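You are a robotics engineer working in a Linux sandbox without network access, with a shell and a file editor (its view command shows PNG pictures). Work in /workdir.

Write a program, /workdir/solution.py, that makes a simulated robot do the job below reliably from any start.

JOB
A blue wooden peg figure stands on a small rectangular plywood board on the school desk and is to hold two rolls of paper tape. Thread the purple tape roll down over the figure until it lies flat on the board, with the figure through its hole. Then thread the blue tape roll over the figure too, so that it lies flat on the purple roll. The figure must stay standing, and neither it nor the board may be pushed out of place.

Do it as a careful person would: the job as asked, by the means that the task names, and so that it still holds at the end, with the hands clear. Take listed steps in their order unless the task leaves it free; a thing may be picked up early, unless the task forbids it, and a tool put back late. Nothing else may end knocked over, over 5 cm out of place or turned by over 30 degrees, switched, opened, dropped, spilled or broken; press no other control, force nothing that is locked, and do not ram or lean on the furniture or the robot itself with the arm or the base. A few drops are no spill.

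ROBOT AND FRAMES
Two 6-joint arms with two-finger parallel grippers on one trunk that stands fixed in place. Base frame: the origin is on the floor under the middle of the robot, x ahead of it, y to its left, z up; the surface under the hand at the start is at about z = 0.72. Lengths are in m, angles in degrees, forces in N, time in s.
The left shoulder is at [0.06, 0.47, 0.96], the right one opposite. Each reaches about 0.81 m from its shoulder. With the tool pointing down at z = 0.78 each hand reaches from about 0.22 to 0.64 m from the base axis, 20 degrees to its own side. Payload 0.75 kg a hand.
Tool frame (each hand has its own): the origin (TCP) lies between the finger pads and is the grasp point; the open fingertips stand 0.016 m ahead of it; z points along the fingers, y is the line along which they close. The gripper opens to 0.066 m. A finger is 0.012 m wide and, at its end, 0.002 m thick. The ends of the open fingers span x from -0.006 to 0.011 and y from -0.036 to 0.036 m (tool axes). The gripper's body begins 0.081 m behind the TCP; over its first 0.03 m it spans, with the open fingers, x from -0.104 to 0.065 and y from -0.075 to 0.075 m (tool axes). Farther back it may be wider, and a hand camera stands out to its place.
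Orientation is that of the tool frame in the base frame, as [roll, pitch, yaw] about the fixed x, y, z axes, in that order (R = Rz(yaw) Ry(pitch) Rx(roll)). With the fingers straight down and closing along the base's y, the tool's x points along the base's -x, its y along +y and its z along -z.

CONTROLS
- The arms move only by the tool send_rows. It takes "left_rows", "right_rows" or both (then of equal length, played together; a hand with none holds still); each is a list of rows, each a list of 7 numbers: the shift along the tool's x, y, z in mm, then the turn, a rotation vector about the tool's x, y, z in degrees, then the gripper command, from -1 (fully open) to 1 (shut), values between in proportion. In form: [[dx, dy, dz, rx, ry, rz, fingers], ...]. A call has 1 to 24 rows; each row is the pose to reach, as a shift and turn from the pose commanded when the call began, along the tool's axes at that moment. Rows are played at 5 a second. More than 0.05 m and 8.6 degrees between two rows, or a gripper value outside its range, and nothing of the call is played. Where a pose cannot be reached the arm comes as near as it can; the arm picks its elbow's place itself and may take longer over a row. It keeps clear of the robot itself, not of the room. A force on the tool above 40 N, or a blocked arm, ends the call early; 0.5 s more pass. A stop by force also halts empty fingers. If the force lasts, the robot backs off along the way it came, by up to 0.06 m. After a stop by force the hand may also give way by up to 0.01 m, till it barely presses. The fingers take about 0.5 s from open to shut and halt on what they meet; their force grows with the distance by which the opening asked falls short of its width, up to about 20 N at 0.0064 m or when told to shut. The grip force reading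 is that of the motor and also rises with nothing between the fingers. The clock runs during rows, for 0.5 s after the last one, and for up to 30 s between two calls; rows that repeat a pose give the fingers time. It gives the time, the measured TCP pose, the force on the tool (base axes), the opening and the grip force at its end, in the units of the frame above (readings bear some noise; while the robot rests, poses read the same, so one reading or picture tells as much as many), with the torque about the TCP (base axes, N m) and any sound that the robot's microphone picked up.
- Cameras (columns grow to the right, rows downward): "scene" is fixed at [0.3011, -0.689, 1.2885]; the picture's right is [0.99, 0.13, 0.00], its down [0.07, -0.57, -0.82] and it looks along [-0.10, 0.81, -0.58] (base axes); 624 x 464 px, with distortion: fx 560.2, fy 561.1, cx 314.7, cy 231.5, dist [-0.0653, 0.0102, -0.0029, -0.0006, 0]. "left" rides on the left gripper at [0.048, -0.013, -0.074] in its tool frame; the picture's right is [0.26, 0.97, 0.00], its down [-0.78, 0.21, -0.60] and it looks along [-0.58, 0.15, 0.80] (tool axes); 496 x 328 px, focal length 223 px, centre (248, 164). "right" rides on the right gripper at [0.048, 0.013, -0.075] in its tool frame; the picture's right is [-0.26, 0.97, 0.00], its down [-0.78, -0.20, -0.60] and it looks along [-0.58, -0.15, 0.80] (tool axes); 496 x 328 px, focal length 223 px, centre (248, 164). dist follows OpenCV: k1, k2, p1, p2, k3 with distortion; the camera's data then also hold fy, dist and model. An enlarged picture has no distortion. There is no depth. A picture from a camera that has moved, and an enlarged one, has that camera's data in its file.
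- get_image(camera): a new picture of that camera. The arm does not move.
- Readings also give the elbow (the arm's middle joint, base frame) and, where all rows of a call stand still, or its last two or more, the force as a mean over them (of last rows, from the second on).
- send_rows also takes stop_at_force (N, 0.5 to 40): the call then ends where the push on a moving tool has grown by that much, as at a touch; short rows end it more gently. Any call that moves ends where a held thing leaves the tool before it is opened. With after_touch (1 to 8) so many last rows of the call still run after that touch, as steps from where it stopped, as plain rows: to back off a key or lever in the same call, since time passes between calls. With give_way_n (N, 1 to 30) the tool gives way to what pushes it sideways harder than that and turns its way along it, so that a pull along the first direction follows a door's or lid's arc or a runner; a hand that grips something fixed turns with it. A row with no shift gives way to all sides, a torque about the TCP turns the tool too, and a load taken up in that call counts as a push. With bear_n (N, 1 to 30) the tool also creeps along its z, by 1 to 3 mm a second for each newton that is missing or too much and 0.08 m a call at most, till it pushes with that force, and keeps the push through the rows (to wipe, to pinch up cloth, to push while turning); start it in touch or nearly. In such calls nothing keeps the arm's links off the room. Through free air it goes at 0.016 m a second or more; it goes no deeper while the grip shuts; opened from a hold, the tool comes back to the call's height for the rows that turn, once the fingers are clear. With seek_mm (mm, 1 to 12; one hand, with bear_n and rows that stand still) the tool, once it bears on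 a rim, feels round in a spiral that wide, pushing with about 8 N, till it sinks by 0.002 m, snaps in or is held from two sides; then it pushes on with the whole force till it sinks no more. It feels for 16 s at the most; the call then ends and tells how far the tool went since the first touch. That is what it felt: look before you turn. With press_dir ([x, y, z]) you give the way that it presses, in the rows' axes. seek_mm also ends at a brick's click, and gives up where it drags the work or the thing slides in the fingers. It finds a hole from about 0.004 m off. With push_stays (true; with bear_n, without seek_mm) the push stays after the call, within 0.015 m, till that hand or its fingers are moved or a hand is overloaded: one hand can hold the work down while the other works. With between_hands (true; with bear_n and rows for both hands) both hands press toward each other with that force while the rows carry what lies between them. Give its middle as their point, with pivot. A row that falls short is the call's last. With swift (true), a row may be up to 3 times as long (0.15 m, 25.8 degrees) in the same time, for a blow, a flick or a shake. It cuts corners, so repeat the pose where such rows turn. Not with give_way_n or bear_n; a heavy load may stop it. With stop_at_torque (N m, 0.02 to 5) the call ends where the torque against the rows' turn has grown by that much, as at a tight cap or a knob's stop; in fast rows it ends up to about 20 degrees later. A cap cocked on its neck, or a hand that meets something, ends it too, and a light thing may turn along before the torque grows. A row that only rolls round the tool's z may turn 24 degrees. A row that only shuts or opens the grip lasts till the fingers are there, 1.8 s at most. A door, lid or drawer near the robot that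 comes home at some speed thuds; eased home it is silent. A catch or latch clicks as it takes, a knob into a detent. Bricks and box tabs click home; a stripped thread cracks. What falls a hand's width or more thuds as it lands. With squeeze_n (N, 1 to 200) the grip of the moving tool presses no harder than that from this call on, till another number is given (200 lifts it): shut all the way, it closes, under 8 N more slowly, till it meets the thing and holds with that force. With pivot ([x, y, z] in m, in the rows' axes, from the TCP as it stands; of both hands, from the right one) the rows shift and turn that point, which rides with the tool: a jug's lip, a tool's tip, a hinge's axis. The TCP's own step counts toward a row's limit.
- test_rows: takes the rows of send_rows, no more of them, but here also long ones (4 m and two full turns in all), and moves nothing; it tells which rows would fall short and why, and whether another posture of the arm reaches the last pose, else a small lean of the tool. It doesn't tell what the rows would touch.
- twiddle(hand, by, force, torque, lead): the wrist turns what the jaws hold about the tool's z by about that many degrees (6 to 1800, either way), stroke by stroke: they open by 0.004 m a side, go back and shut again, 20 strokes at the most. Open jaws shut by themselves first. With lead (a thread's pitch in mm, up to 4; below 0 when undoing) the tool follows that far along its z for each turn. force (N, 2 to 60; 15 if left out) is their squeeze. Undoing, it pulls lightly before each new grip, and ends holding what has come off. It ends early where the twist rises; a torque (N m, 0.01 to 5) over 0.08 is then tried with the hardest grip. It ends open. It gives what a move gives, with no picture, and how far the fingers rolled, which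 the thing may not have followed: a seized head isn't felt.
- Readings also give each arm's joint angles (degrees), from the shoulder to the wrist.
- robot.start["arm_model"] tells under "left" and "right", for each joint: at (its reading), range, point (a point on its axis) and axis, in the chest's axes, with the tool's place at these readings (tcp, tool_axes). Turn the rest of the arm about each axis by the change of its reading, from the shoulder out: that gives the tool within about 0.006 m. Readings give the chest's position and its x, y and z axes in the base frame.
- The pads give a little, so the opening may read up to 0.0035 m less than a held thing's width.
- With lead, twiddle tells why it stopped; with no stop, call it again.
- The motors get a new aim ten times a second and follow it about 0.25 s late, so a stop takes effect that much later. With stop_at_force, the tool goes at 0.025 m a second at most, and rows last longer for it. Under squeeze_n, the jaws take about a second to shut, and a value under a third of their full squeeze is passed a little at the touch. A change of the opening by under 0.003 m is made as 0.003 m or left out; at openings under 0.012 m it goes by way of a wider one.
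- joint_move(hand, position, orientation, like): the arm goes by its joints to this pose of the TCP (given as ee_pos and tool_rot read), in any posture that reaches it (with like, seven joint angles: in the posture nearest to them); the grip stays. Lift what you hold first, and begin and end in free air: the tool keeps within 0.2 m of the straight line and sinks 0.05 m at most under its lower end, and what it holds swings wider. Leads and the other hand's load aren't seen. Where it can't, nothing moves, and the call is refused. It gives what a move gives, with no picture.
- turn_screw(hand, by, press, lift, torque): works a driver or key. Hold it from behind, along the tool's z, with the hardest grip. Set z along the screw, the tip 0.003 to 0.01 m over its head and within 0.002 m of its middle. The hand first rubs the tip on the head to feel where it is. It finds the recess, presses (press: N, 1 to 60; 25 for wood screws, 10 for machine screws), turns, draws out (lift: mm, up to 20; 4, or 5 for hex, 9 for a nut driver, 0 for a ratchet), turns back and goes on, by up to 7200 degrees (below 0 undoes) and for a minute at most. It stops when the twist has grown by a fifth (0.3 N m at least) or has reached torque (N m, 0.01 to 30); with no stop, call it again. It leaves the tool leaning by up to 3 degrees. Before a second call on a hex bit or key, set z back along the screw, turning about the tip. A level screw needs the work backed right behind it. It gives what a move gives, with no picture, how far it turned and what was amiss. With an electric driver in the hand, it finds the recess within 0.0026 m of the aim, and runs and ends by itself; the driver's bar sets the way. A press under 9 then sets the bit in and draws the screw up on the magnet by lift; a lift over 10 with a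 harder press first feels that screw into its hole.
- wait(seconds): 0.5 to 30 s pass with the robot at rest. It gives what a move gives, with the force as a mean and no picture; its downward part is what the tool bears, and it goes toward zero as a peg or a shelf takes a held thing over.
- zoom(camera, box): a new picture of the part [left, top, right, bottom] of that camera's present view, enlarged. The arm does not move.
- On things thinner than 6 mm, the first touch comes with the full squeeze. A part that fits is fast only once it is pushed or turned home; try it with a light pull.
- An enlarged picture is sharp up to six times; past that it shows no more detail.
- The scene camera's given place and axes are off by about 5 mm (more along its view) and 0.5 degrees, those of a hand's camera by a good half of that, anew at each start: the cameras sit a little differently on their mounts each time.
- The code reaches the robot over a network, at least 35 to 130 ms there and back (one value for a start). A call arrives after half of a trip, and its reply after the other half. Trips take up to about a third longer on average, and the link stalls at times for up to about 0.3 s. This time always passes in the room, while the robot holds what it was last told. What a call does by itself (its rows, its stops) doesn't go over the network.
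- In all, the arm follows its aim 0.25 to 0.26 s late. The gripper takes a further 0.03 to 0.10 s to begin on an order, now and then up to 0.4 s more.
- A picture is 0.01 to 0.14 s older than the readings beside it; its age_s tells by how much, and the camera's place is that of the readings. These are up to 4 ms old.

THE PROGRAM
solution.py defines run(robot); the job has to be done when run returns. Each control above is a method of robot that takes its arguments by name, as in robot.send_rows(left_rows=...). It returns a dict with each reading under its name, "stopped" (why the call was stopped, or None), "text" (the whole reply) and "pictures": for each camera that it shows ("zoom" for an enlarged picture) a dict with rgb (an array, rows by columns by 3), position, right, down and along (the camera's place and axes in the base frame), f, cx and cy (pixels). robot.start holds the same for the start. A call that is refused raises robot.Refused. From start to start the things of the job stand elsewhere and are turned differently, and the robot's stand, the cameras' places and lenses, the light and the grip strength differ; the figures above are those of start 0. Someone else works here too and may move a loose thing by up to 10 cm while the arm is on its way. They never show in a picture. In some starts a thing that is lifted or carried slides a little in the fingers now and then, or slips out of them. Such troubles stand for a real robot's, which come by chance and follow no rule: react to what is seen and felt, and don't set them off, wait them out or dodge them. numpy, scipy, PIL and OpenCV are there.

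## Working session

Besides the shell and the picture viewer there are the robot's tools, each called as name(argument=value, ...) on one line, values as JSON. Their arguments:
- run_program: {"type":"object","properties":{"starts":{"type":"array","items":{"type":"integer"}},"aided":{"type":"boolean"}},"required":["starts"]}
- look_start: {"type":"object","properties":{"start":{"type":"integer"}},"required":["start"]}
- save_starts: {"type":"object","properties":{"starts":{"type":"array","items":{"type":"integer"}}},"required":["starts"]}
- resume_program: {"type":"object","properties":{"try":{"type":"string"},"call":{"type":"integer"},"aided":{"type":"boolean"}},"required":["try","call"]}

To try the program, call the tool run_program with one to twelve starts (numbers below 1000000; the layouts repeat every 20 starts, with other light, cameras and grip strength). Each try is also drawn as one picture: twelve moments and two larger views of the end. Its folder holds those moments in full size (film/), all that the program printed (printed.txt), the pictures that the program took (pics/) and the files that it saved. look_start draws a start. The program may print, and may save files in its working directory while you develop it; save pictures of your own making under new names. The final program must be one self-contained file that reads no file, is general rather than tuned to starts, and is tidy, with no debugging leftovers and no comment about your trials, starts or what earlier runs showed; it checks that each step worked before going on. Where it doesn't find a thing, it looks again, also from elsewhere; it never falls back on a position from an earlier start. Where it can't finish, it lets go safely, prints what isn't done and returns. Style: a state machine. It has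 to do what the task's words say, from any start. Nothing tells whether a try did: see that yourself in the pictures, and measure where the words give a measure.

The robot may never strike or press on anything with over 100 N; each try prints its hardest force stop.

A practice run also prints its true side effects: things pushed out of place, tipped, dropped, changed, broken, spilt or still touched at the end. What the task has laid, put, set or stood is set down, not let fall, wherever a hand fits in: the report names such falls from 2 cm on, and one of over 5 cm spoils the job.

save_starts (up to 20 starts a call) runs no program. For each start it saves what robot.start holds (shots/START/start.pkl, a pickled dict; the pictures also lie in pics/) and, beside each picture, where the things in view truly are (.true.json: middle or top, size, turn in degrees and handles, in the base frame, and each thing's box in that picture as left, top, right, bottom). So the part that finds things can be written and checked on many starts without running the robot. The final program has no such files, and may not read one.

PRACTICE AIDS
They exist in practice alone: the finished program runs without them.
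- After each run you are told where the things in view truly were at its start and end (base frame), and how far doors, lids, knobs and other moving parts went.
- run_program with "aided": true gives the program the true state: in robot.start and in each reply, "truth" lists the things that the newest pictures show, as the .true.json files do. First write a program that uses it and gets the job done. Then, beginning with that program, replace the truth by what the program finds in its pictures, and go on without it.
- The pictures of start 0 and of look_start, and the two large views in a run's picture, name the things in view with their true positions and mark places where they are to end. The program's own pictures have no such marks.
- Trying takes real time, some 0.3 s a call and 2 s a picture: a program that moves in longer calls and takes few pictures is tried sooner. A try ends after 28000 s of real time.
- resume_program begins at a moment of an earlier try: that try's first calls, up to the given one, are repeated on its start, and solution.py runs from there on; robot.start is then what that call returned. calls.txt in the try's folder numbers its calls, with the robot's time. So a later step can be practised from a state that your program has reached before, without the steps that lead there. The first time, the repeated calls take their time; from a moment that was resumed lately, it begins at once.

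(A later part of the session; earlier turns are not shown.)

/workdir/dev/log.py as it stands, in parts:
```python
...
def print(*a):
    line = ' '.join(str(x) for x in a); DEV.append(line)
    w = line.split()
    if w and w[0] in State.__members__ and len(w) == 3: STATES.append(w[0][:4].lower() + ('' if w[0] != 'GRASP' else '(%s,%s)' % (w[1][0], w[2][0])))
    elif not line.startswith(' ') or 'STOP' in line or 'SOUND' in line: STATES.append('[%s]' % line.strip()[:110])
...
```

```bash
cd /workdir; cat > dev/sum.py <<'E'
import sys,re,numpy as np
A=[];S=[]
for r in sys.argv[1:]:
    eps=[];cur=None;gr=0;lean=None
    for l in open(r+'/dev.txt'):
        if l.startswith('THREAD') and cur is None: cur=[];name=l.split()[1][0]+l.split()[2][0]
        if l.startswith(('RELEASE','SET_ASIDE','RECOVER')) and cur: eps.append((name,cur)); cur=None
        if l.startswith('   thread') and cur is not None:
            v=[float(x) for x in re.findall(r'-?\d+\.?\d*',l)]
            cur.append(v)
    for name,c in eps:
        c=[v for v in c if len(v)>=20]
        if not c: continue
        c=np.array([v[:20] for v in c]); off=c[:,1:4]; err=c[:,12:15]; true=off-err
        m=true[:,2]<69; d=np.hypot(*true[m,:2].T) if m.any() else np.zeros(1)
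        A+=list(err[m]); S+=list(d)
        print('%-14s %s n%d first err %4.1f | true miss max %.1f | err max %.1f z %4.1f | hold %4.1f..%4.1f tilt %d end h %.1f tilt %d | fig moved %.1f'%(r[5:],name,len(c),np.hypot(*err[0,:2]),d.max(),np.hypot(*err[m,:2].T).max() if m.any() else 0,err[-1,2],c[:,7].min(),c[:,7].max(),c[:,15].max(),true[-1,2]-(7.5 if name[0]=='p' else 22.5),c[-1,15],1000*np.hypot(*(c[-1,16:18]-c[0,16:18]))))
A=np.array(A);print('err mean',A.mean(0).round(2),'rms',np.sqrt((A**2).mean(0)).round(2),'true miss rms %.2f max %.1f'%(np.sqrt(np.mean(np.square(S))),max(S)))
E
python dev/sum.py runs/009*; grep -h shows runs/009*/dev.txt | awk '{k=($2=="glossy")?"fig":$2; s=($2=="glossy")?$5:$4; print k, s}' | sort | awk '{a[$1]=a[$1]" "$2} END{for(k in a) print k, a[k]}'
```

```text
009_start10    pr n9 first err  2.5 | true miss max 4.2 | err max 2.4 z  0.9 | hold  4.3.. 5.0 tilt 3 end h 0.5 tilt 1 | fig moved 2.8
009_start10    bl n8 first err  2.7 | true miss max 2.1 | err max 1.3 z  0.1 | hold -3.8..-2.6 tilt 4 end h 0.5 tilt 1 | fig moved 0.0
009_start11    pr n9 first err  1.8 | true miss max 2.2 | err max 2.7 z  1.4 | hold  4.8.. 5.2 tilt 0 end h 1.5 tilt 0 | fig moved 1.0
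009_start11    br n8 first err  2.3 | true miss max 1.4 | err max 0.7 z  0.1 | hold  4.4.. 5.0 tilt 0 end h 4.5 tilt 0 | fig moved 0.0
009_start12    pr n10 first err  3.6 | true miss max 2.0 | err max 0.9 z  0.1 | hold  4.7.. 5.1 tilt 3 end h 4.5 tilt 2 | fig moved 0.0
009_start12    bl n7 first err  0.9 | true miss max 1.4 | err max 0.7 z  0.5 | hold  4.9.. 5.3 tilt 0 end h 4.5 tilt 0 | fig moved 0.0
009_start13    pr n10 first err  0.6 | true miss max 3.2 | err max 1.2 z  0.4 | hold  4.7.. 5.2 tilt 2 end h 1.5 tilt 2 | fig moved 0.0
009_start13    br n10 first err  1.5 | true miss max 3.6 | err max 0.8 z  0.5 | hold  5.0.. 5.7 tilt 3 end h 3.5 tilt 2 | fig moved 0.0
009_start14    pr n10 first err  2.2 | true miss max 2.8 | err max 1.5 z  0.1 | hold  3.2.. 4.0 tilt 3 end h 3.5 tilt 1 | fig moved 2.8
009_start14    bl n8 first err  7.9 | true miss max 2.2 | err max 0.9 z  0.1 | hold  3.6.. 4.5 tilt 4 end h 2.5 tilt 0 | fig moved 0.0
009_start15    pr n9 first err  1.4 | true miss max 2.2 | err max 1.5 z -0.1 | hold  2.9.. 3.4 tilt 2 end h 2.5 tilt 0 | fig moved 1.0
009_start15    br n7 first err  1.9 | true miss max 1.4 | err max 1.7 z  0.6 | hold  5.2.. 5.7 tilt 3 end h 1.5 tilt 1 | fig moved 1.0
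009_start2     pr n10 first err  6.2 | true miss max 2.2 | err max 1.4 z  0.3 | hold  5.3.. 5.9 tilt 5 end h 3.5 tilt 2 | fig moved 1.0
009_start2     br n8 first err  6.3 | true miss max 1.4 | err max 1.3 z -0.0 | hold  5.6.. 6.0 tilt 5 end h 2.5 tilt 2 | fig moved 0.0
009_start8     pr n9 first err  1.9 | true miss max 5.0 | err max 1.1 z  0.1 | hold  4.1.. 4.8 tilt 3 end h 4.5 tilt 0 | fig moved 0.0
009_start8     br n8 first err  3.5 | true miss max 2.9 | err max 0.7 z  0.4 | hold  4.9.. 5.4 tilt 2 end h 5.5 tilt 1 | fig moved 0.0
err mean [-0.31 -0.01  0.4 ] rms [0.83 0.46 0.64] true miss rms 1.67 max 5.0
purple  0.6 0.61 0.61 0.63 0.88 0.91 0.92 0.93 0.93 0.94 0.95 0.95 0.95 0.97 0.98 0.99
fig  0.71 0.71 0.71 0.81 0.82 0.83 0.84 0.84 0.85 0.85 0.85 0.86 0.87 0.88 0.88 0.88 0.88 0.89 0.89 0.89 0.89 0.91 0.91 0.93 0.93 0.93 0.94 0.95 0.95 0.96 0.97 0.97
blue  0.95 0.96 0.96 0.96 0.97 0.97 0.98 0.98
```

run_program(starts=[16,17,18,19,20,21,22,23], aided=true)

```text
start 16: the program ran to its end; ended at 93 s after 66 calls; force stops 0; side effects: none; picture: runs/010_start16/film.png
truly, at the start (base frame, m): paper tape roll middle [0.304, -0.291, 0.727], turned -138.0 degrees; plywood plaque middle [0.41, -0.11, 0.724], turned -90.0 degrees; paper tape roll middle [0.31, 0.0, 0.727], turned -54.0 degrees; wooden peg figure middle [0.41, -0.11, 0.758], turned -90.0 degrees; pink paper middle [0.43, -0.48, 0.732], its own corners [[0.288, -0.382, 0.732], [0.292, -0.582, 0.732], [0.572, -0.578, 0.732], [0.568, -0.378, 0.732]], 100% lying open; pink folder middle [0.425, -0.48, 0.726], turned -88.0 degrees; twine reel middle [0.492, -0.315, 0.736], turned -86.0 degrees; plywood offcut middle [0.508, 0.109, 0.729], turned -115.0 degrees; plywood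 offcut middle [0.531, 0.131, 0.735], turned -39.0 degrees; plywood offcut middle [0.52, 0.122, 0.723], turned -70.0 degrees; button middle [0.531, -0.247, 0.722], turned -72.0 degrees; lamp arm middle [0.676, -0.606, 1.069], turned to -0.0 degrees (shut -25.0, open 15.0); twine reel middle [0.593, -0.302, 0.736], turned -65.0 degrees; button middle [0.534, -0.216, 0.722], turned -99.0 degrees; button middle [0.566, -0.247, 0.722], turned -90.0 degrees; button middle [0.532, -0.18, 0.722], turned -96.0 degrees
truly, at the end (base frame, m): paper tape roll middle [0.41, -0.11, 0.735], turned -129.0 degrees; plywood plaque middle [0.41, -0.11, 0.724], turned -90.0 degrees; paper tape roll middle [0.41, -0.109, 0.75], turned -68.0 degrees; stapler middle [0.465, 0.458, 0.803], turned -112.0 degrees; plywood star middle [0.387, 0.456, 0.726], turned -68.0 degrees; clear box middle [0.45, 0.458, 0.754], turned -90.0 degrees; pink paper middle [0.43, -0.48, 0.732], its own corners [[0.288, -0.382, 0.732], [0.292, -0.582, 0.732], [0.572, -0.578, 0.732], [0.568, -0.378, 0.732]], 100% lying open; pink folder middle [0.425, -0.48, 0.726], turned -88.0 degrees; clear bead case lid middle [0.558, 0.338, 0.803], turned to -0.0 degrees (shut 0.0, open 105.0); clear box middle [0.495, 0.338, 0.754], turned -90.0 degrees; twine reel middle [0.492, -0.315, 0.736], turned -86.0 degrees; wooden bead middle [0.52, 0.339, 0.735], turned -102.0 degrees; wooden bead middle [0.523, 0.316, 0.735], turned -77.0 degrees; wooden bead middle [0.546, 0.362, 0.735], turned -111.0 degrees; clear bead case middle [0.56, 0.338, 0.761], turned -90.0 degrees; wooden bead middle [0.547, 0.338, 0.735], turned -70.0 degrees
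truly, parts that move: lamp arm turns from -25 (shut) to 15 (open) degrees: -0 at the start, -0 to -0 on the way, -0 at the end; stapler arm turns from 0 (shut) to 16 (open) degrees: -0 at the start, -0 to -0 on the way, -0 at the end; clear bead case lid turns from 0 (shut) to 105 (open) degrees: -0 at the start, -0 to -0 on the way, -0 at the end
surv choo appr gras(p,r) aim thre rele insp choo appr gras(b,r) aim thre rele insp park [Done: both rolls lie flat around the standing figure.] [calls 66 time 93.5 cpu 11 Fmax 22]

start 17: the program ran to its end; ended at 94 s after 68 calls; force stops 0; side effects: none; picture: runs/010_start17/film.png
truly, at the start (base frame, m): paper tape roll middle [0.311, -0.231, 0.727], turned -74.0 degrees; plywood plaque middle [0.41, -0.11, 0.724], turned -90.0 degrees; paper tape roll middle [0.337, 0.088, 0.727], turned 48.0 degrees; twine reel middle [0.492, -0.315, 0.736], turned -86.0 degrees; wooden peg figure middle [0.41, -0.11, 0.758], turned -90.0 degrees; button middle [0.531, -0.248, 0.722], turned -73.0 degrees; pink paper middle [0.43, -0.48, 0.732], its own corners [[0.288, -0.383, 0.732], [0.292, -0.582, 0.732], [0.572, -0.578, 0.732], [0.568, -0.378, 0.732]], 100% lying open; button middle [0.534, -0.216, 0.722], turned -99.0 degrees; pink folder middle [0.425, -0.48, 0.726], turned -88.0 degrees; button middle [0.532, -0.18, 0.722], turned -96.0 degrees; button middle [0.566, -0.248, 0.722], turned -90.0 degrees; twine reel middle [0.593, -0.302, 0.736], turned -65.0 degrees; button middle [0.568, -0.214, 0.722], turned -93.0 degrees; plywood offcut middle [0.508, 0.109, 0.729], turned -115.0 degrees; button middle [0.568, -0.183, 0.722], turned -76.0 degrees; plywood offcut middle [0.531, 0.131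, 0.735], turned -39.0 degrees
truly, at the end (base frame, m): paper tape roll middle [0.409, -0.109, 0.735], turned -64.0 degrees; plywood plaque middle [0.41, -0.11, 0.724], turned -90.0 degrees; paper tape roll middle [0.409, -0.111, 0.75], turned 25.0 degrees; stapler arm middle [0.464, 0.456, 0.835], turned to -0.0 degrees (shut 0.0, open 16.0); stapler middle [0.465, 0.458, 0.803], turned -112.0 degrees; plywood star middle [0.388, 0.456, 0.726], turned -68.0 degrees; clear box middle [0.45, 0.458, 0.754], turned -90.0 degrees; pink paper middle [0.43, -0.48, 0.732], its own corners [[0.288, -0.383, 0.732], [0.292, -0.582, 0.732], [0.572, -0.578, 0.732], [0.568, -0.378, 0.732]], 100% lying open; pink folder middle [0.425, -0.48, 0.726], turned -88.0 degrees; clear bead case lid middle [0.558, 0.338, 0.803], turned to -0.0 degrees (shut 0.0, open 105.0); clear box middle [0.495, 0.338, 0.754], turned -90.0 degrees; twine reel middle [0.492, -0.315, 0.736], turned -86.0 degrees; wooden bead middle [0.52, 0.36, 0.735], turned -66.0 degrees; wooden bead middle [0.52, 0.339, 0.735], turned -102.0 degrees; wooden bead middle [0.523, 0.316, 0.735], turned -77.0 degrees; clear bead case middle [0.56, 0.338, 0.761], turned -90.0 degrees
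truly, parts that move: stapler arm turns from 0 (shut) to 16 (open) degrees: -0 at the start, -0 to -0 on the way, -0 at the end; clear bead case lid turns from 0 (shut) to 105 (open) degrees: -0 at the start, -0 to -0 on the way, -0 at the end
surv choo appr gras(p,r) aim thre rele insp choo appr gras(b,r) aim thre rele insp park [Done: both rolls lie flat around the standing figure.] [calls 68 time 93.8 cpu 10 Fmax 27]

start 18: the program ran to its end; ended at 112 s after 78 calls; force stops 0; side effects: none; picture: runs/010_start18/film.png
truly, at the start (base frame, m): paper tape roll middle [0.335, -0.235, 0.727], turned -174.0 degrees; plywood plaque middle [0.46, -0.06, 0.724], turned -90.0 degrees; paper tape roll middle [0.345, 0.04, 0.727], turned 60.0 degrees; wooden peg figure middle [0.46, -0.06, 0.758], turned -90.0 degrees; plywood offcut middle [0.558, 0.159, 0.729], turned -115.0 degrees; twine reel middle [0.542, -0.265, 0.736], turned -86.0 degrees; plywood offcut middle [0.57, 0.172, 0.723], turned -70.0 degrees; plywood offcut middle [0.581, 0.181, 0.735], turned -39.0 degrees; lamp shade middle [0.728, -0.205, 1.164], turned to 0.0 degrees (shut -50.0, open 50.0); pink paper middle [0.48, -0.43, 0.732], its own corners [[0.338, -0.333, 0.732], [0.342, -0.532, 0.732], [0.622, -0.528, 0.732], [0.618, -0.328, 0.732]], 100% lying open; button middle [0.581, -0.198, 0.722], turned -73.0 degrees; pink folder middle [0.475, -0.43, 0.726], turned -88.0 degrees; button middle [0.582, -0.13, 0.722], turned -96.0 degrees; button middle [0.584, -0.166, 0.722], turned -99.0 degrees; drawing paper middle [0.595, 0.218, 0.72], its own corners [[0.447, 0.323, 0.721], [0.447, 0.113, 0.721], [0.743, 0.113, 0.72], [0.744, 0.323, 0.72]], 100% lying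 open; button middle [0.616, -0.198, 0.722], turned -90.0 degrees
truly, at the end (base frame, m): paper tape roll middle [0.463, -0.056, 0.735], turned -159.0 degrees; plywood plaque middle [0.46, -0.06, 0.724], turned -90.0 degrees; paper tape roll middle [0.46, -0.058, 0.75], turned 85.0 degrees; stapler arm middle [0.514, 0.506, 0.835], turned to -0.0 degrees (shut 0.0, open 16.0); stapler middle [0.515, 0.508, 0.803], turned -112.0 degrees; pink paper middle [0.48, -0.43, 0.732], its own corners [[0.338, -0.333, 0.732], [0.342, -0.532, 0.732], [0.622, -0.528, 0.732], [0.618, -0.328, 0.732]], 100% lying open; pink folder middle [0.475, -0.43, 0.726], turned -88.0 degrees; plywood star middle [0.438, 0.506, 0.726], turned -68.0 degrees; clear box middle [0.5, 0.508, 0.754], turned -90.0 degrees; clear box middle [0.545, 0.388, 0.754], turned -90.0 degrees; clear bead case lid middle [0.608, 0.388, 0.803], turned to -0.0 degrees (shut 0.0, open 105.0); wooden bead middle [0.57, 0.41, 0.735], turned -66.0 degrees; wooden bead middle [0.57, 0.389, 0.735], turned -102.0 degrees; wooden bead middle [0.573, 0.366, 0.735], turned -77.0 degrees; twine reel middle [0.542, -0.265, 0.736], turned -86.0 degrees; clear bead case middle [0.61, 0.388, 0.761], turned -90.0 degrees
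truly, parts that move: lamp shade turns from -50 (shut) to 50 (open) degrees: 0 at the start, 0 to 0 on the way, 0 at the end; stapler arm turns from 0 (shut) to 16 (open) degrees: -0 at the start, -0 to -0 on the way, -0 at the end; clear bead case lid turns from 0 (shut) to 105 (open) degrees: -0 at the start, -0 to -0 on the way, -0 at the end
surv choo appr gras(p,r) appr choo appr gras(p,r) aim thre rele insp choo appr gras(b,r) aim thre rele insp park [Done: both rolls lie flat around the standing figure.] [calls 78 time 111.5 cpu 12 Fmax 27]

start 19: the program ran to its end; ended at 101 s after 72 calls; force stops 0; side effects: none; picture: runs/010_start19/film.png
truly, at the start (base frame, m): paper tape roll middle [0.311, -0.164, 0.727], turned 26.0 degrees; plywood plaque middle [0.41, -0.11, 0.724], turned -90.0 degrees; paper tape roll middle [0.281, -0.04, 0.727], turned 91.0 degrees; wooden peg figure middle [0.41, -0.11, 0.758], turned -90.0 degrees; twine reel middle [0.492, -0.315, 0.736], turned -86.0 degrees; pink paper middle [0.43, -0.48, 0.732], its own corners [[0.288, -0.382, 0.732], [0.292, -0.582, 0.732], [0.572, -0.578, 0.732], [0.568, -0.378, 0.732]], 100% lying open; plywood offcut middle [0.508, 0.109, 0.729], turned -115.0 degrees; pink folder middle [0.425, -0.48, 0.726], turned -88.0 degrees; plywood offcut middle [0.531, 0.131, 0.735], turned -39.0 degrees; plywood offcut middle [0.52, 0.122, 0.723], turned -70.0 degrees; button middle [0.531, -0.247, 0.722], turned -72.0 degrees; drawing paper middle [0.545, 0.168, 0.72], its own corners [[0.397, 0.273, 0.721], [0.396, 0.063, 0.721], [0.693, 0.063, 0.72], [0.693, 0.273, 0.72]], 100% lying open; button middle [0.534, -0.216, 0.722], turned -99.0 degrees; twine reel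 middle [0.593, -0.302, 0.736], turned -65.0 degrees; button middle [0.566, -0.247, 0.722], turned -90.0 degrees; button middle [0.532, -0.18, 0.722], turned -96.0 degrees
truly, at the end (base frame, m): paper tape roll middle [0.41, -0.111, 0.735], turned 23.0 degrees; plywood plaque middle [0.41, -0.11, 0.724], turned -90.0 degrees; paper tape roll middle [0.411, -0.11, 0.75], turned 133.0 degrees; stapler arm middle [0.464, 0.456, 0.835], turned to -0.0 degrees (shut 0.0, open 16.0); stapler middle [0.465, 0.458, 0.803], turned -112.0 degrees; plywood star middle [0.387, 0.456, 0.726], turned -68.0 degrees; clear box middle [0.45, 0.458, 0.754], turned -90.0 degrees; pink paper middle [0.43, -0.48, 0.732], its own corners [[0.288, -0.382, 0.732], [0.292, -0.582, 0.732], [0.572, -0.578, 0.732], [0.568, -0.378, 0.732]], 100% lying open; pink folder middle [0.425, -0.48, 0.726], turned -88.0 degrees; clear bead case lid middle [0.558, 0.338, 0.803], turned to -0.0 degrees (shut 0.0, open 105.0); clear box middle [0.495, 0.338, 0.754], turned -90.0 degrees; twine reel middle [0.492, -0.315, 0.736], turned -86.0 degrees; clear bead case middle [0.56, 0.338, 0.761], turned -90.0 degrees; button middle [0.531, -0.247, 0.722], turned -72.0 degrees; twine reel middle [0.593, -0.302, 0.736], turned -65.0 degrees; wooden peg figure middle [0.411, -0.11, 0.758], turned -90.0 degrees
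truly, parts that move: stapler arm turns from 0 (shut) to 16 (open) degrees: -0 at the start, -0 to -0 on the way, -0 at the end; clear bead case lid turns from 0 (shut) to 105 (open) degrees: -0 at the start, -0 to -0 on the way, -0 at the end
surv choo appr gras(p,r) aim thre rele insp choo appr gras(b,r) aim thre rele insp park [Done: both rolls lie flat around the standing figure.] [calls 72 time 101.2 cpu 12 Fmax 19]

start 20: the program ran to its end; ended at 105 s after 73 calls; force stops 0; side effects: none; picture: runs/010_start20/film.png
truly, at the start (base frame, m): paper tape roll middle [0.29, -0.221, 0.727], turned -46.0 degrees; plywood plaque middle [0.41, -0.11, 0.724], turned -90.0 degrees; paper tape roll middle [0.308, 0.081, 0.727], turned -22.0 degrees; wooden peg figure middle [0.41, -0.11, 0.758], turned -90.0 degrees; twine reel middle [0.492, -0.315, 0.736], turned -86.0 degrees; plywood offcut middle [0.508, 0.109, 0.729], turned -115.0 degrees; plywood offcut middle [0.531, 0.131, 0.735], turned -39.0 degrees; plywood offcut middle [0.52, 0.122, 0.723], turned -70.0 degrees; button middle [0.531, -0.248, 0.722], turned -73.0 degrees; pink paper middle [0.43, -0.48, 0.732], its own corners [[0.288, -0.383, 0.732], [0.292, -0.582, 0.732], [0.572, -0.578, 0.732], [0.568, -0.378, 0.732]], 100% lying open; pink folder middle [0.425, -0.48, 0.726], turned -88.0 degrees; button middle [0.534, -0.216, 0.722], turned -99.0 degrees; drawing paper middle [0.545, 0.168, 0.72], its own corners [[0.397, 0.273, 0.721], [0.396, 0.063, 0.721], [0.693, 0.063, 0.72], [0.694, 0.273, 0.72]], 100% lying open; button middle [0.532, -0.18, 0.722], turned -96.0 degrees; button middle [0.566, -0.248, 0.722], turned -90.0 degrees; twine reel middle [0.593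, -0.302, 0.736], turned -65.0 degrees
truly, at the end (base frame, m): paper tape roll middle [0.411, -0.111, 0.735], turned -22.0 degrees; plywood plaque middle [0.41, -0.11, 0.724], turned -90.0 degrees; paper tape roll middle [0.41, -0.11, 0.75], turned -42.0 degrees; stapler arm middle [0.464, 0.456, 0.835], turned to -0.0 degrees (shut 0.0, open 16.0); stapler middle [0.465, 0.458, 0.803], turned -112.0 degrees; plywood star middle [0.388, 0.456, 0.726], turned -68.0 degrees; clear box middle [0.45, 0.458, 0.754], turned -90.0 degrees; pink paper middle [0.43, -0.48, 0.732], its own corners [[0.288, -0.383, 0.732], [0.292, -0.582, 0.732], [0.572, -0.578, 0.732], [0.568, -0.378, 0.732]], 100% lying open; pink folder middle [0.425, -0.48, 0.726], turned -88.0 degrees; clear bead case lid middle [0.558, 0.338, 0.803], turned to -0.0 degrees (shut 0.0, open 105.0); clear box middle [0.495, 0.338, 0.754], turned -90.0 degrees; twine reel middle [0.492, -0.315, 0.736], turned -86.0 degrees; wooden bead middle [0.52, 0.36, 0.735], turned -66.0 degrees; wooden bead middle [0.52, 0.339, 0.735], turned -102.0 degrees; wooden bead middle [0.546, 0.362, 0.735], turned -111.0 degrees; clear bead case middle [0.56, 0.338, 0.761], turned -90.0 degrees
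truly, parts that move: stapler arm turns from 0 (shut) to 16 (open) degrees: -0 at the start, -0 to -0 on the way, -0 at the end; clear bead case lid turns from 0 (shut) to 105 (open) degrees: -0 at the start, -0 to -0 on the way, -0 at the end
surv choo appr gras(p,r) appr choo appr gras(p,r) aim thre rele insp choo appr gras(b,r) aim thre rele insp park [Done: both rolls lie flat around the standing figure.] [calls 73 time 104.6 cpu 11 Fmax 24]

start 21: the program ran to its end; ended at 137 s after 88 calls; force stops 0; side effects: none; picture: runs/010_start21/film.png
truly, at the start (base frame, m): paper tape roll middle [0.467, -0.232, 0.727], turned -71.0 degrees; plywood plaque middle [0.51, -0.06, 0.724], turned -90.0 degrees; paper tape roll middle [0.419, 0.163, 0.727], turned 173.0 degrees; wooden peg figure middle [0.51, -0.06, 0.758], turned -90.0 degrees; plywood offcut middle [0.608, 0.159, 0.729], turned -115.0 degrees; plywood offcut middle [0.631, 0.181, 0.735], turned -39.0 degrees; plywood offcut middle [0.62, 0.172, 0.723], turned -70.0 degrees; twine reel middle [0.592, -0.265, 0.736], turned -86.0 degrees
truly, at the end (base frame, m): paper tape roll middle [0.509, -0.059, 0.735], turned -29.0 degrees; plywood plaque middle [0.51, -0.06, 0.724], turned -90.0 degrees; paper tape roll middle [0.511, -0.059, 0.75], turned 156.0 degrees; pink paper middle [0.53, -0.43, 0.732], its own corners [[0.388, -0.333, 0.732], [0.392, -0.532, 0.732], [0.672, -0.528, 0.732], [0.668, -0.328, 0.732]], 100% lying open; pink folder middle [0.525, -0.43, 0.726], turned -88.0 degrees; clear box middle [0.595, 0.388, 0.754], turned -90.0 degrees; twine reel middle [0.592, -0.265, 0.736], turned -86.0 degrees; clear bead case middle [0.66, 0.388,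 0.761], turned -90.0 degrees; wooden bead middle [0.675, 0.365, 0.735], turned -82.0 degrees
truly, parts that move: clear bead case lid turns from 0 (shut) to 105 (open) degrees: -0 at the start, -0 to -0 on the way, -0 at the end; stool seat turns from 0 (shut) to 3600 (open) degrees: -0 at the start, -0 to -0 on the way, -0 at the end; stapler arm turns from 0 (shut) to 16 (open) degrees: -0 at the start, -0 to -0 on the way, -0 at the end
surv choo appr gras(p,r) aim thre rele insp choo appr gras(b,l) set_ choo appr gras(b,r) aim thre rele insp park [Done: both rolls lie flat around the standing figure.] [calls 88 time 136.9 cpu 10 Fmax 26]

start 22: the program ran to its end; ended at 93 s after 69 calls; force stops 0; side effects: none; picture: runs/010_start22/film.png
truly, at the start (base frame, m): paper tape roll middle [0.294, -0.22, 0.727], turned -30.0 degrees; plywood plaque middle [0.41, -0.11, 0.724], turned -90.0 degrees; paper tape roll middle [0.298, -0.016, 0.727], turned 6.0 degrees; wooden peg figure middle [0.41, -0.11, 0.758], turned -90.0 degrees; plywood offcut middle [0.508, 0.109, 0.729], turned -115.0 degrees; plywood offcut middle [0.52, 0.122, 0.723], turned -70.0 degrees; lamp shade middle [0.678, -0.255, 1.164], turned to 0.0 degrees (shut -50.0, open 50.0); twine reel middle [0.492, -0.315, 0.736], turned -86.0 degrees; plywood offcut middle [0.531, 0.131, 0.735], turned -39.0 degrees; pink paper middle [0.43, -0.48, 0.732], its own corners [[0.288, -0.383, 0.732], [0.292, -0.582, 0.732], [0.572, -0.578, 0.732], [0.568, -0.378, 0.732]], 100% lying open; pink folder middle [0.425, -0.48, 0.726], turned -88.0 degrees; button middle [0.532, -0.18, 0.722], turned -96.0 degrees; button middle [0.531, -0.248, 0.722], turned -73.0 degrees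; drawing paper middle [0.545, 0.168, 0.72], its own corners [[0.397, 0.273, 0.721], [0.396, 0.063, 0.721], [0.693, 0.063, 0.72], [0.694, 0.273, 0.72]], 100% lying open; button middle [0.534, -0.216, 0.722], turned -99.0 degrees; twine reel middle [0.593, -0.302, 0.736], turned -65.0 degrees
truly, at the end (base frame, m): paper tape roll middle [0.411, -0.111, 0.735], turned -27.0 degrees; plywood plaque middle [0.41, -0.11, 0.724], turned -90.0 degrees; paper tape roll middle [0.412, -0.109, 0.75], turned 20.0 degrees; stapler arm middle [0.464, 0.456, 0.835], turned to -0.0 degrees (shut 0.0, open 16.0); stapler middle [0.465, 0.458, 0.803], turned -112.0 degrees; plywood star middle [0.388, 0.456, 0.726], turned -68.0 degrees; clear box middle [0.45, 0.458, 0.754], turned -90.0 degrees; pink paper middle [0.43, -0.48, 0.732], its own corners [[0.288, -0.383, 0.732], [0.292, -0.582, 0.732], [0.572, -0.578, 0.732], [0.568, -0.378, 0.732]], 100% lying open; pink folder middle [0.425, -0.48, 0.726], turned -88.0 degrees; clear bead case lid middle [0.558, 0.338, 0.803], turned to -0.0 degrees (shut 0.0, open 105.0); clear box middle [0.495, 0.338, 0.754], turned -90.0 degrees; twine reel middle [0.492, -0.315, 0.736], turned -86.0 degrees; wooden bead middle [0.52, 0.36, 0.735], turned -66.0 degrees; wooden bead middle [0.52, 0.339, 0.735], turned -102.0 degrees; wooden bead middle [0.523, 0.316, 0.735], turned -77.0 degrees; wooden bead middle [0.546, 0.362, 0.735], turned -111.0 degrees
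truly, parts that move: lamp shade turns from -50 (shut) to 50 (open) degrees: 0 at the start, 0 to 0 on the way, 0 at the end; stapler arm turns from 0 (shut) to 16 (open) degrees: -0 at the start, -0 to -0 on the way, -0 at the end; clear bead case lid turns from 0 (shut) to 105 (open) degrees: -0 at the start, -0 to -0 on the way, -0 at the end
surv choo appr gras(p,r) aim thre rele insp choo appr gras(b,r) aim thre rele insp park [Done: both rolls lie flat around the standing figure.] [calls 69 time 93.4 cpu 10 Fmax 22]

start 23: the program ran to its end; ended at 92 s after 66 calls; force stops 0; side effects: none; picture: runs/010_start23/film.png
truly, at the start (base frame, m): paper tape roll middle [0.532, -0.223, 0.727], turned -15.0 degrees; plywood plaque middle [0.46, -0.11, 0.724], turned -90.0 degrees; paper tape roll middle [0.352, 0.029, 0.727], turned -4.0 degrees; wooden peg figure middle [0.46, -0.11, 0.758], turned -90.0 degrees; twine reel middle [0.542, -0.315, 0.736], turned -86.0 degrees; button middle [0.581, -0.248, 0.722], turned -73.0 degrees; button middle [0.584, -0.216, 0.722], turned -99.0 degrees; button middle [0.582, -0.18, 0.722], turned -96.0 degrees; button middle [0.616, -0.248, 0.722], turned -90.0 degrees; button middle [0.618, -0.214, 0.722], turned -93.0 degrees; pink paper middle [0.48, -0.48, 0.732], its own corners [[0.338, -0.383, 0.732], [0.342, -0.582, 0.732], [0.622, -0.578, 0.732], [0.618, -0.378, 0.732]], 100% lying open; button middle [0.618, -0.183, 0.722], turned -76.0 degrees; pink folder middle [0.475, -0.48, 0.726], turned -88.0 degrees; plywood offcut middle [0.558, 0.109, 0.729], turned -115.0 degrees; twine reel middle [0.643, -0.302, 0.736], turned -65.0 degrees; plywood offcut middle [0.581, 0.131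, 0.735], turned -39.0 degrees
truly, at the end (base frame, m): paper tape roll middle [0.459, -0.11, 0.735], turned 0.0 degrees; plywood plaque middle [0.46, -0.11, 0.724], turned -90.0 degrees; paper tape roll middle [0.46, -0.11, 0.75], turned 15.0 degrees; plywood star middle [0.438, 0.456, 0.726], turned -68.0 degrees; clear box middle [0.5, 0.458, 0.754], turned -90.0 degrees; pink paper middle [0.48, -0.48, 0.732], its own corners [[0.338, -0.383, 0.732], [0.342, -0.582, 0.732], [0.622, -0.578, 0.732], [0.618, -0.378, 0.732]], 100% lying open; pink folder middle [0.475, -0.48, 0.726], turned -88.0 degrees; clear box middle [0.545, 0.338, 0.754], turned -90.0 degrees; clear bead case lid middle [0.608, 0.338, 0.803], turned to -0.0 degrees (shut 0.0, open 105.0); twine reel middle [0.542, -0.315, 0.736], turned -86.0 degrees; clear bead case middle [0.61, 0.338, 0.761], turned -90.0 degrees; wooden peg figure middle [0.46, -0.11, 0.758], turned -90.0 degrees; button middle [0.581, -0.248, 0.722], turned -73.0 degrees; button middle [0.584, -0.216, 0.722], turned -99.0 degrees; twine reel middle [0.643, -0.302, 0.736], turned -65.0 degrees; button middle [0.616, -0.248, 0.722], turned -90.0 degrees
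truly, parts that move: clear bead case lid turns from 0 (shut) to 105 (open) degrees: -0 at the start, -0 to -0 on the way, -0 at the end; stapler arm turns from 0 (shut) to 16 (open) degrees: -0 at the start, -0 to -0 on the way, -0 at the end
surv choo appr gras(p,r) aim thre rele insp choo appr gras(b,r) aim thre rele insp park [Done: both rolls lie flat around the standing figure.] [calls 66 time 91.7 cpu 10 Fmax 28]
```

```bash
cd /workdir; python dev/sum.py runs/010* | awk '$NF>1.5 || /err mean/ || $11>3'; for r in 009_start10 009_start14 010_start18 009_start8; do echo == $r; awk '/^THREAD purple/{p=1} /^RELEASE/{p=0} p' runs/$r/dev.txt | sed -E 's/ +/ /g; s/room [^ ]+ //; s/figoff \[[^]]*\]//; s/hold [^ ]+//; s/ gap.*//' | tail -n +4 | cut -c1-150; done
```

```text
010_start17    br n9 first err  0.9 | true miss max 3.1 | err max 0.9 z  0.7 | hold -1.4..-0.9 tilt 8 end h 1.5 tilt 2 | fig moved 0.0
010_start18    pr n9 first err  2.5 | true miss max 2.2 | err max 1.3 z -0.3 | hold  4.7.. 5.0 tilt 1 end h 4.5 tilt 1 | fig moved 2.8
010_start18    br n8 first err  4.4 | true miss max 7.2 | err max 6.5 z -0.7 | hold  4.3.. 4.7 tilt 10 end h 4.5 tilt 3 | fig moved 0.0
010_start19    pr n10 first err  3.0 | true miss max 4.3 | err max 0.7 z  0.2 | hold  4.4.. 4.8 tilt 3 end h 1.5 tilt 2 | fig moved 0.0
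010_start19    br n8 first err  3.6 | true miss max 3.2 | err max 1.1 z  0.0 | hold  5.4.. 6.1 tilt 3 end h 3.5 tilt 1 | fig moved 1.0
err mean [-0.42  0.08  0.47] rms [1.07 0.41 0.65] true miss rms 1.75 max 7.2
== 009_start10
 thread 19 [-1.9 0.6 83.3] tilt [ 1.7 0.6]  up [-0.2 -1.5]  ERR [-0.6 -0.9 1.3] true tilt 3 fig [0.46, -0.01, 0.758] 0
 move 20 r [ 2.2 -0.3 -17.5] err [-0.7 0.1 0.9] [ 0.2 0.0 0.1] str 0.551 F 6
 thread 21 [-0.9 1.3 66.3] tilt [ 1.2 1.1]  up [ 0.4 -1.5]  ERR [-1.1 -0.1 1.3] true tilt 2 fig [0.46, -0.01, 0.758] 0
 move 22 r [ 1.1 -1.0 -12.0] err [ 0.2 0.3 0.6] [-0.1 -0.3 0.2] str 0.551 F 18
 thread 23 [ 0.2 0.8 55.1] tilt [ 0.6 1.6]  up [ 0.9 -1.2]  ERR [-2.0 0.2 1.1] true tilt 2 fig [0.46, -0.01, 0.758] 0
 move 24 r [ -0.1 -0.5 -12.0] err [ 2.5 -0.6 2.9] [-0.1 -0.9 0.1] str 0.551 F 5
 thread 25 [ 2.8 -0.6 45.8] tilt [-0.0 1.6]  up [ 1.1 -1.1]  ERR [-1.4 -0.2 0.8] true tilt 2 fig [0.46, -0.01, 0.758] 0
 move 26 r [ -2.6 0.8 -12.0] err [ 0.2 0.1 0.1] [-0.1 -0.2 0.1] str 0.551 F 7
 thread 27 [ 1.8 0.2 33.1] tilt [ 1.5 1.2]  up [ 0.2 -1.6]  ERR [ 0.4 0.3 0.1] true tilt 2 fig [0.46, -0.01, 0.758] 0
 move 28 r [ -1.5 0.1 -12.0] err [-4.0 0.1 -5.8] [ 0.1 1.0 0.1] str 0.550 F 9
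 thread 29 [-3.5 0.9 16.7] tilt [ 4.1 0.5]  up [-1.2 -2.2]  ERR [-2.1 0.8 0.7] true tilt 3 fig [0.458, -0.012, 0.758] 0
 move 30 r [ 2.7 -1.0 0.2] err [-0.6 0.8 -3.3] [ 0.1 0.2 0.0] str 0.538 F 26
 thread 31 [-0.8 0.8 13.0] tilt [ 0.0 0.1]  up [-0.8 -2.1]  ERR [-1.6 0.2 1.0] true tilt 1 fig [0.458, -0.012, 0.758] 0
 move 32 r [ 0.9 -0.8 -3.1] err [-1.7 -0.3 -0.9] [ 0.1 0.4 0.0] str 0.538 F 16
 thread 33 [-1.6 -0.2 8.9] tilt [ 0.1 0.1]  up [-0.7 -2.1]  ERR [-2.3 0.6 0.9] true tilt 1 fig [0.458, -0.012, 0.758] 0
== 009_start14
 thread 17 [-1.3 -2.1 83.0] tilt [ 0.7 -0.4]  up [ 0.7 -2.2]  ERR [-0.4 -0.1 1.0] true tilt 1 fig [0.46, -0.01, 0.758] 0
 move 18 r [ 1.6 2.7 -17.1] err [-0.5 -0.0 -2.5] [ 0.1 0.3 -0.1] str 0.548 F 17
 thread 19 [-1.2 1.1 63.5] tilt [ 0.6 -0.2]  up [ 1.3 -2.0]  ERR [-0.5 0.3 1.5] true tilt 1 fig [0.46, -0.01, 0.758] 0
 move 20 r [ 1.3 -0.6 -12.0] err [-1.2 0.7 -1.4] [ 0.0 0.5 -0.1] str 0.549 F 13
 thread 21 [-1.4 1.2 49.6] tilt [ 0.3 -0.0]  up [ 1.8 -1.7]  ERR [-1.5 -0.2 0.6] true tilt 2 fig [0.46, -0.01, 0.758] 0
 move 22 r [ 1.3 -0.7 -12.0] err [ 1.3 -0.5 -0.8] [-0.2 -0.2 0.2] str 0.549 F 7
 thread 23 [ 1.4 0.1 37.1] tilt [ 0.2 0.4]  up [ 1.4 -2.2]  ERR [-1.4 0.3 1.1] true tilt 1 fig [0.46, -0.01, 0.758] 0
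 move 24 r [ -1.2 0.4 -12.0] err [ 0.8 -0.6 2.3] [-0.2 -0.5 0.1] str 0.549 F 6
 thread 25 [ 1.0 -0.2 27.4] tilt [ 0.1 0.7]  up [ 1.5 -2.5]  ERR [-0.4 -0.1 1.4] true tilt 1 fig [0.46, -0.01, 0.758] 0
 move 26 r [ -0.7 0.7 -12.0] err [ 2.7 0.8 1.6] [ 0.3 -0.6 -0.2] str 0.549 F 21
 thread 27 [ 1.5 0.4 16.6] tilt [-1.0 0.7]  up [ 2.7 -2.0]  ERR [ 0.0 -0.9 0.6] true tilt 1 fig [0.462, -0.008, 0.758] 0
 move 28 r [-1.4 0.1 -6.6] err [ 0.3 0.1 2.3] [-0.3 -0.1 0.2] str 0.550 F 12
 thread 29 [ 0.4 0.5 12.4] tilt [-0.6 1.2]  up [ 2.8 -1.9]  ERR [ 0.3 -0.9 0.4] true tilt 1 fig [0.462, -0.008, 0.758] 0
 move 30 r [-0.4 -0.5 -2.4] err [ 1.2 0.8 2.1] [ 0.1 -0.3 -0.2] str 0.550 F 5
 thread 31 [ 1.4 0.9 12.2] tilt [-1.0 0.8]  up [ 2.8 -1.9]  ERR [ 0.5 -1.1 0.2] true tilt 1 fig [0.462, -0.008, 0.758] 0
 move 32 r [-1.3 -0.8 -2.3] err [ 0.8 0.3 1.4] [ 0.1 -0.1 -0.2] str 0.550 F 8
 thread 33 [ 0.9 0.3 11.1] tilt [-0.7 0.8]  up [ 2.8 -1.9]  ERR [ 0.8 -1.1 0.1] true tilt 1 fig [0.462, -0.008, 0.758] 0
== 010_start18
 thread 27 [-3.5 1.0 84.7] tilt [-0.6 0.6]  up [ 1.1 -0.1]  ERR [ 0.0 0.2 0.7] true tilt 0 fig [0.46, -0.06, 0.758] 0
 move 28 r [ 3.4 -1.0 -0.0] err [-1.1 0.0 -0.1] [ 0.1 0.1 0.1] str 0.540 F 22
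 thread 29 [-1.1 -0.3 84.6] tilt [-0.9 0.5]  up [ 1.2 -0.0]  ERR [-0.4 0.4 0.6] true tilt 0 fig [0.46, -0.06, 0.758] 0
 move 30 r [ 0.9 0.6 -18.9] err [ 0.2 -0.9 -0.6] [ 0.1 0.2 0.1] str 0.540 F 6
 thread 31 [-0.3 -0.2 65.1] tilt [-0.8 0.7]  up [ 1.4 0.0]  ERR [-1.0 0.5 1.1] true tilt 0 fig [0.46, -0.06, 0.758] 0
 move 32 r [ 0.1 0.4 -12.0] err [-0.3 -0.3 -0.3] [ 0.1 0.1 0.1] str 0.540 F 6
 thread 33 [-0.9 -0.1 52.7] tilt [-0.9 0.8]  up [ 1.7 0.2]  ERR [-0.9 -0.1 0.7] true tilt 0 fig [0.46, -0.06, 0.758] 0
 move 34 r [ 0.6 0.3 -12.0] err [ 1.1 -1.2 -0.5] [-0.3 -0.1 -0.4] str 0.541 F 12
 thread 35 [ 1.6 -1.4 40.0] tilt [-0.6 1.0]  up [ 1.3 -0.2]  ERR [ 0.2 0.1 1.0] true tilt 1 fig [0.46, -0.06, 0.758] 0
 move 36 r [ -1.7 1.6 -12.0] err [ 0.7 -0.1 0.7] [ 0.2 -0.2 0.1] str 0.540 F 7
 thread 37 [ 1.0 0.3 28.2] tilt [-0.7 0.6]  up [ 1.1 -0.2]  ERR [ 0.3 -0.4 0.2] true tilt 0 fig [0.46, -0.06, 0.758] 0
 move 38 r [ -1.1 -0.1 -12.0] err [-0.4 -1.2 0.2] [-0.2 0.1 -0.0] str 0.540 F 6
 thread 39 [-1.4 -0.6 17.6] tilt [-0.1 1.4]  up [ 1.3 -0.4]  ERR [-0.7 0.1 1.6] true tilt 1 fig [0.46, -0.06, 0.758] 0
 move 40 r [ 1.3 0.8 -7.4] err [ 3.7 0.5 2.6] [ 0.1 -0.7 -0.3] str 0.540 F 14
 thread 41 [ 2.7 -0.4 11.7] tilt [-2.5 1.6]  up [ 2.9 0.3]  ERR [ 0.6 -1.1 -0.3] true tilt 1 fig [0.462, -0.058, 0.758] 0
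== 009_start8
 thread 25 [-0.8 0.6 84.4] tilt [ 2.2 1.6]  up [-0.2 -2.5]  ERR [-0.1 -0.2 1.4] true tilt 3 fig [0.51, -0.01, 0.758] 0
 move 26 r [ 0.9 -0.4 -18.8] err [ 0.5 -1.5 -0.5] [ 0.1 -0.1 0.1] str 0.534 F 7
 thread 27 [ 1.2 -0.4 65.4] tilt [ 0.2 -0.2]  up [-0.4 -2.7]  ERR [-0.2 -0.4 1.4] true tilt 0 fig [0.51, -0.01, 0.758] 0
 move 28 r [ -0.8 0.8 -12.0] err [-0.2 -1.2 -1.0] [-0.2 0.1 -0.0] str 0.534 F 6
 thread 29 [-0.4 -1.0 50.8] tilt [-0.9 0.4]  up [ 0.8 -1.8]  ERR [-0.4 0.5 -0.2] true tilt 0 fig [0.51, -0.01, 0.758] 0
 move 30 r [ 0.6 1.3 -12.0] err [ 3.6 -0.0 4.7] [ 0.1 -0.7 -0.1] str 0.534 F 6
 thread 31 [ 4.0 0.3 43.4] tilt [-2.1 0.2]  up [ 1.2 -1.5]  ERR [-1.0 -0.4 -0.6] true tilt 1 fig [0.51, -0.01, 0.758] 0
 move 32 r [-3.8 -0.2 0.0] err [-2.4 0.8 -6.8] [ 0.1 0.6 -0.2] str 0.534 F 24
 thread 33 [-2.5 1.0 36.9] tilt [-0.5 -0.1]  up [ 0.8 -1.7]  ERR [-0.4 0.3 0.9] true tilt 1 fig [0.51, -0.01, 0.758] 0
 move 34 r [ 2.5 -0.6 -12.0] err [-1.0 -0.1 -0.8] [-0.0 0.3 0.0] str 0.534 F 21
 thread 35 [-0.2 0.6 24.2] tilt [-0.7 0.1]  up [ 0.8 -1.5]  ERR [-0.2 0.6 0.2] true tilt 0 fig [0.51, -0.01, 0.758] 0
 move 36 r [ 0.2 -0.3 -8.4] err [ 0.3 0.5 0.2] [ 0.0 -0.0 0.1] str 0.533 F 10
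 thread 37 [ 1.0 0.3 15.8] tilt [-1.1 -0.1]  up [ 0.7 -1.4]  ERR [ 0.3 -0.4 -0.2] true tilt 0 fig [0.51, -0.01, 0.758] 0
 move 38 r [-1.0 -0.2 -4.8] err [ 0.7 0.3 1.0] [ 0.2 0.1 -0.0] str 0.533 F 5
 thread 39 [ 0.4 0.7 12.1] tilt [-1.0 -0.2]  up [ 0.7 -1.5]  ERR [ 0.4 0.7 0.1] true tilt 0 fig [0.51, -0.01, 0.758] 0
```

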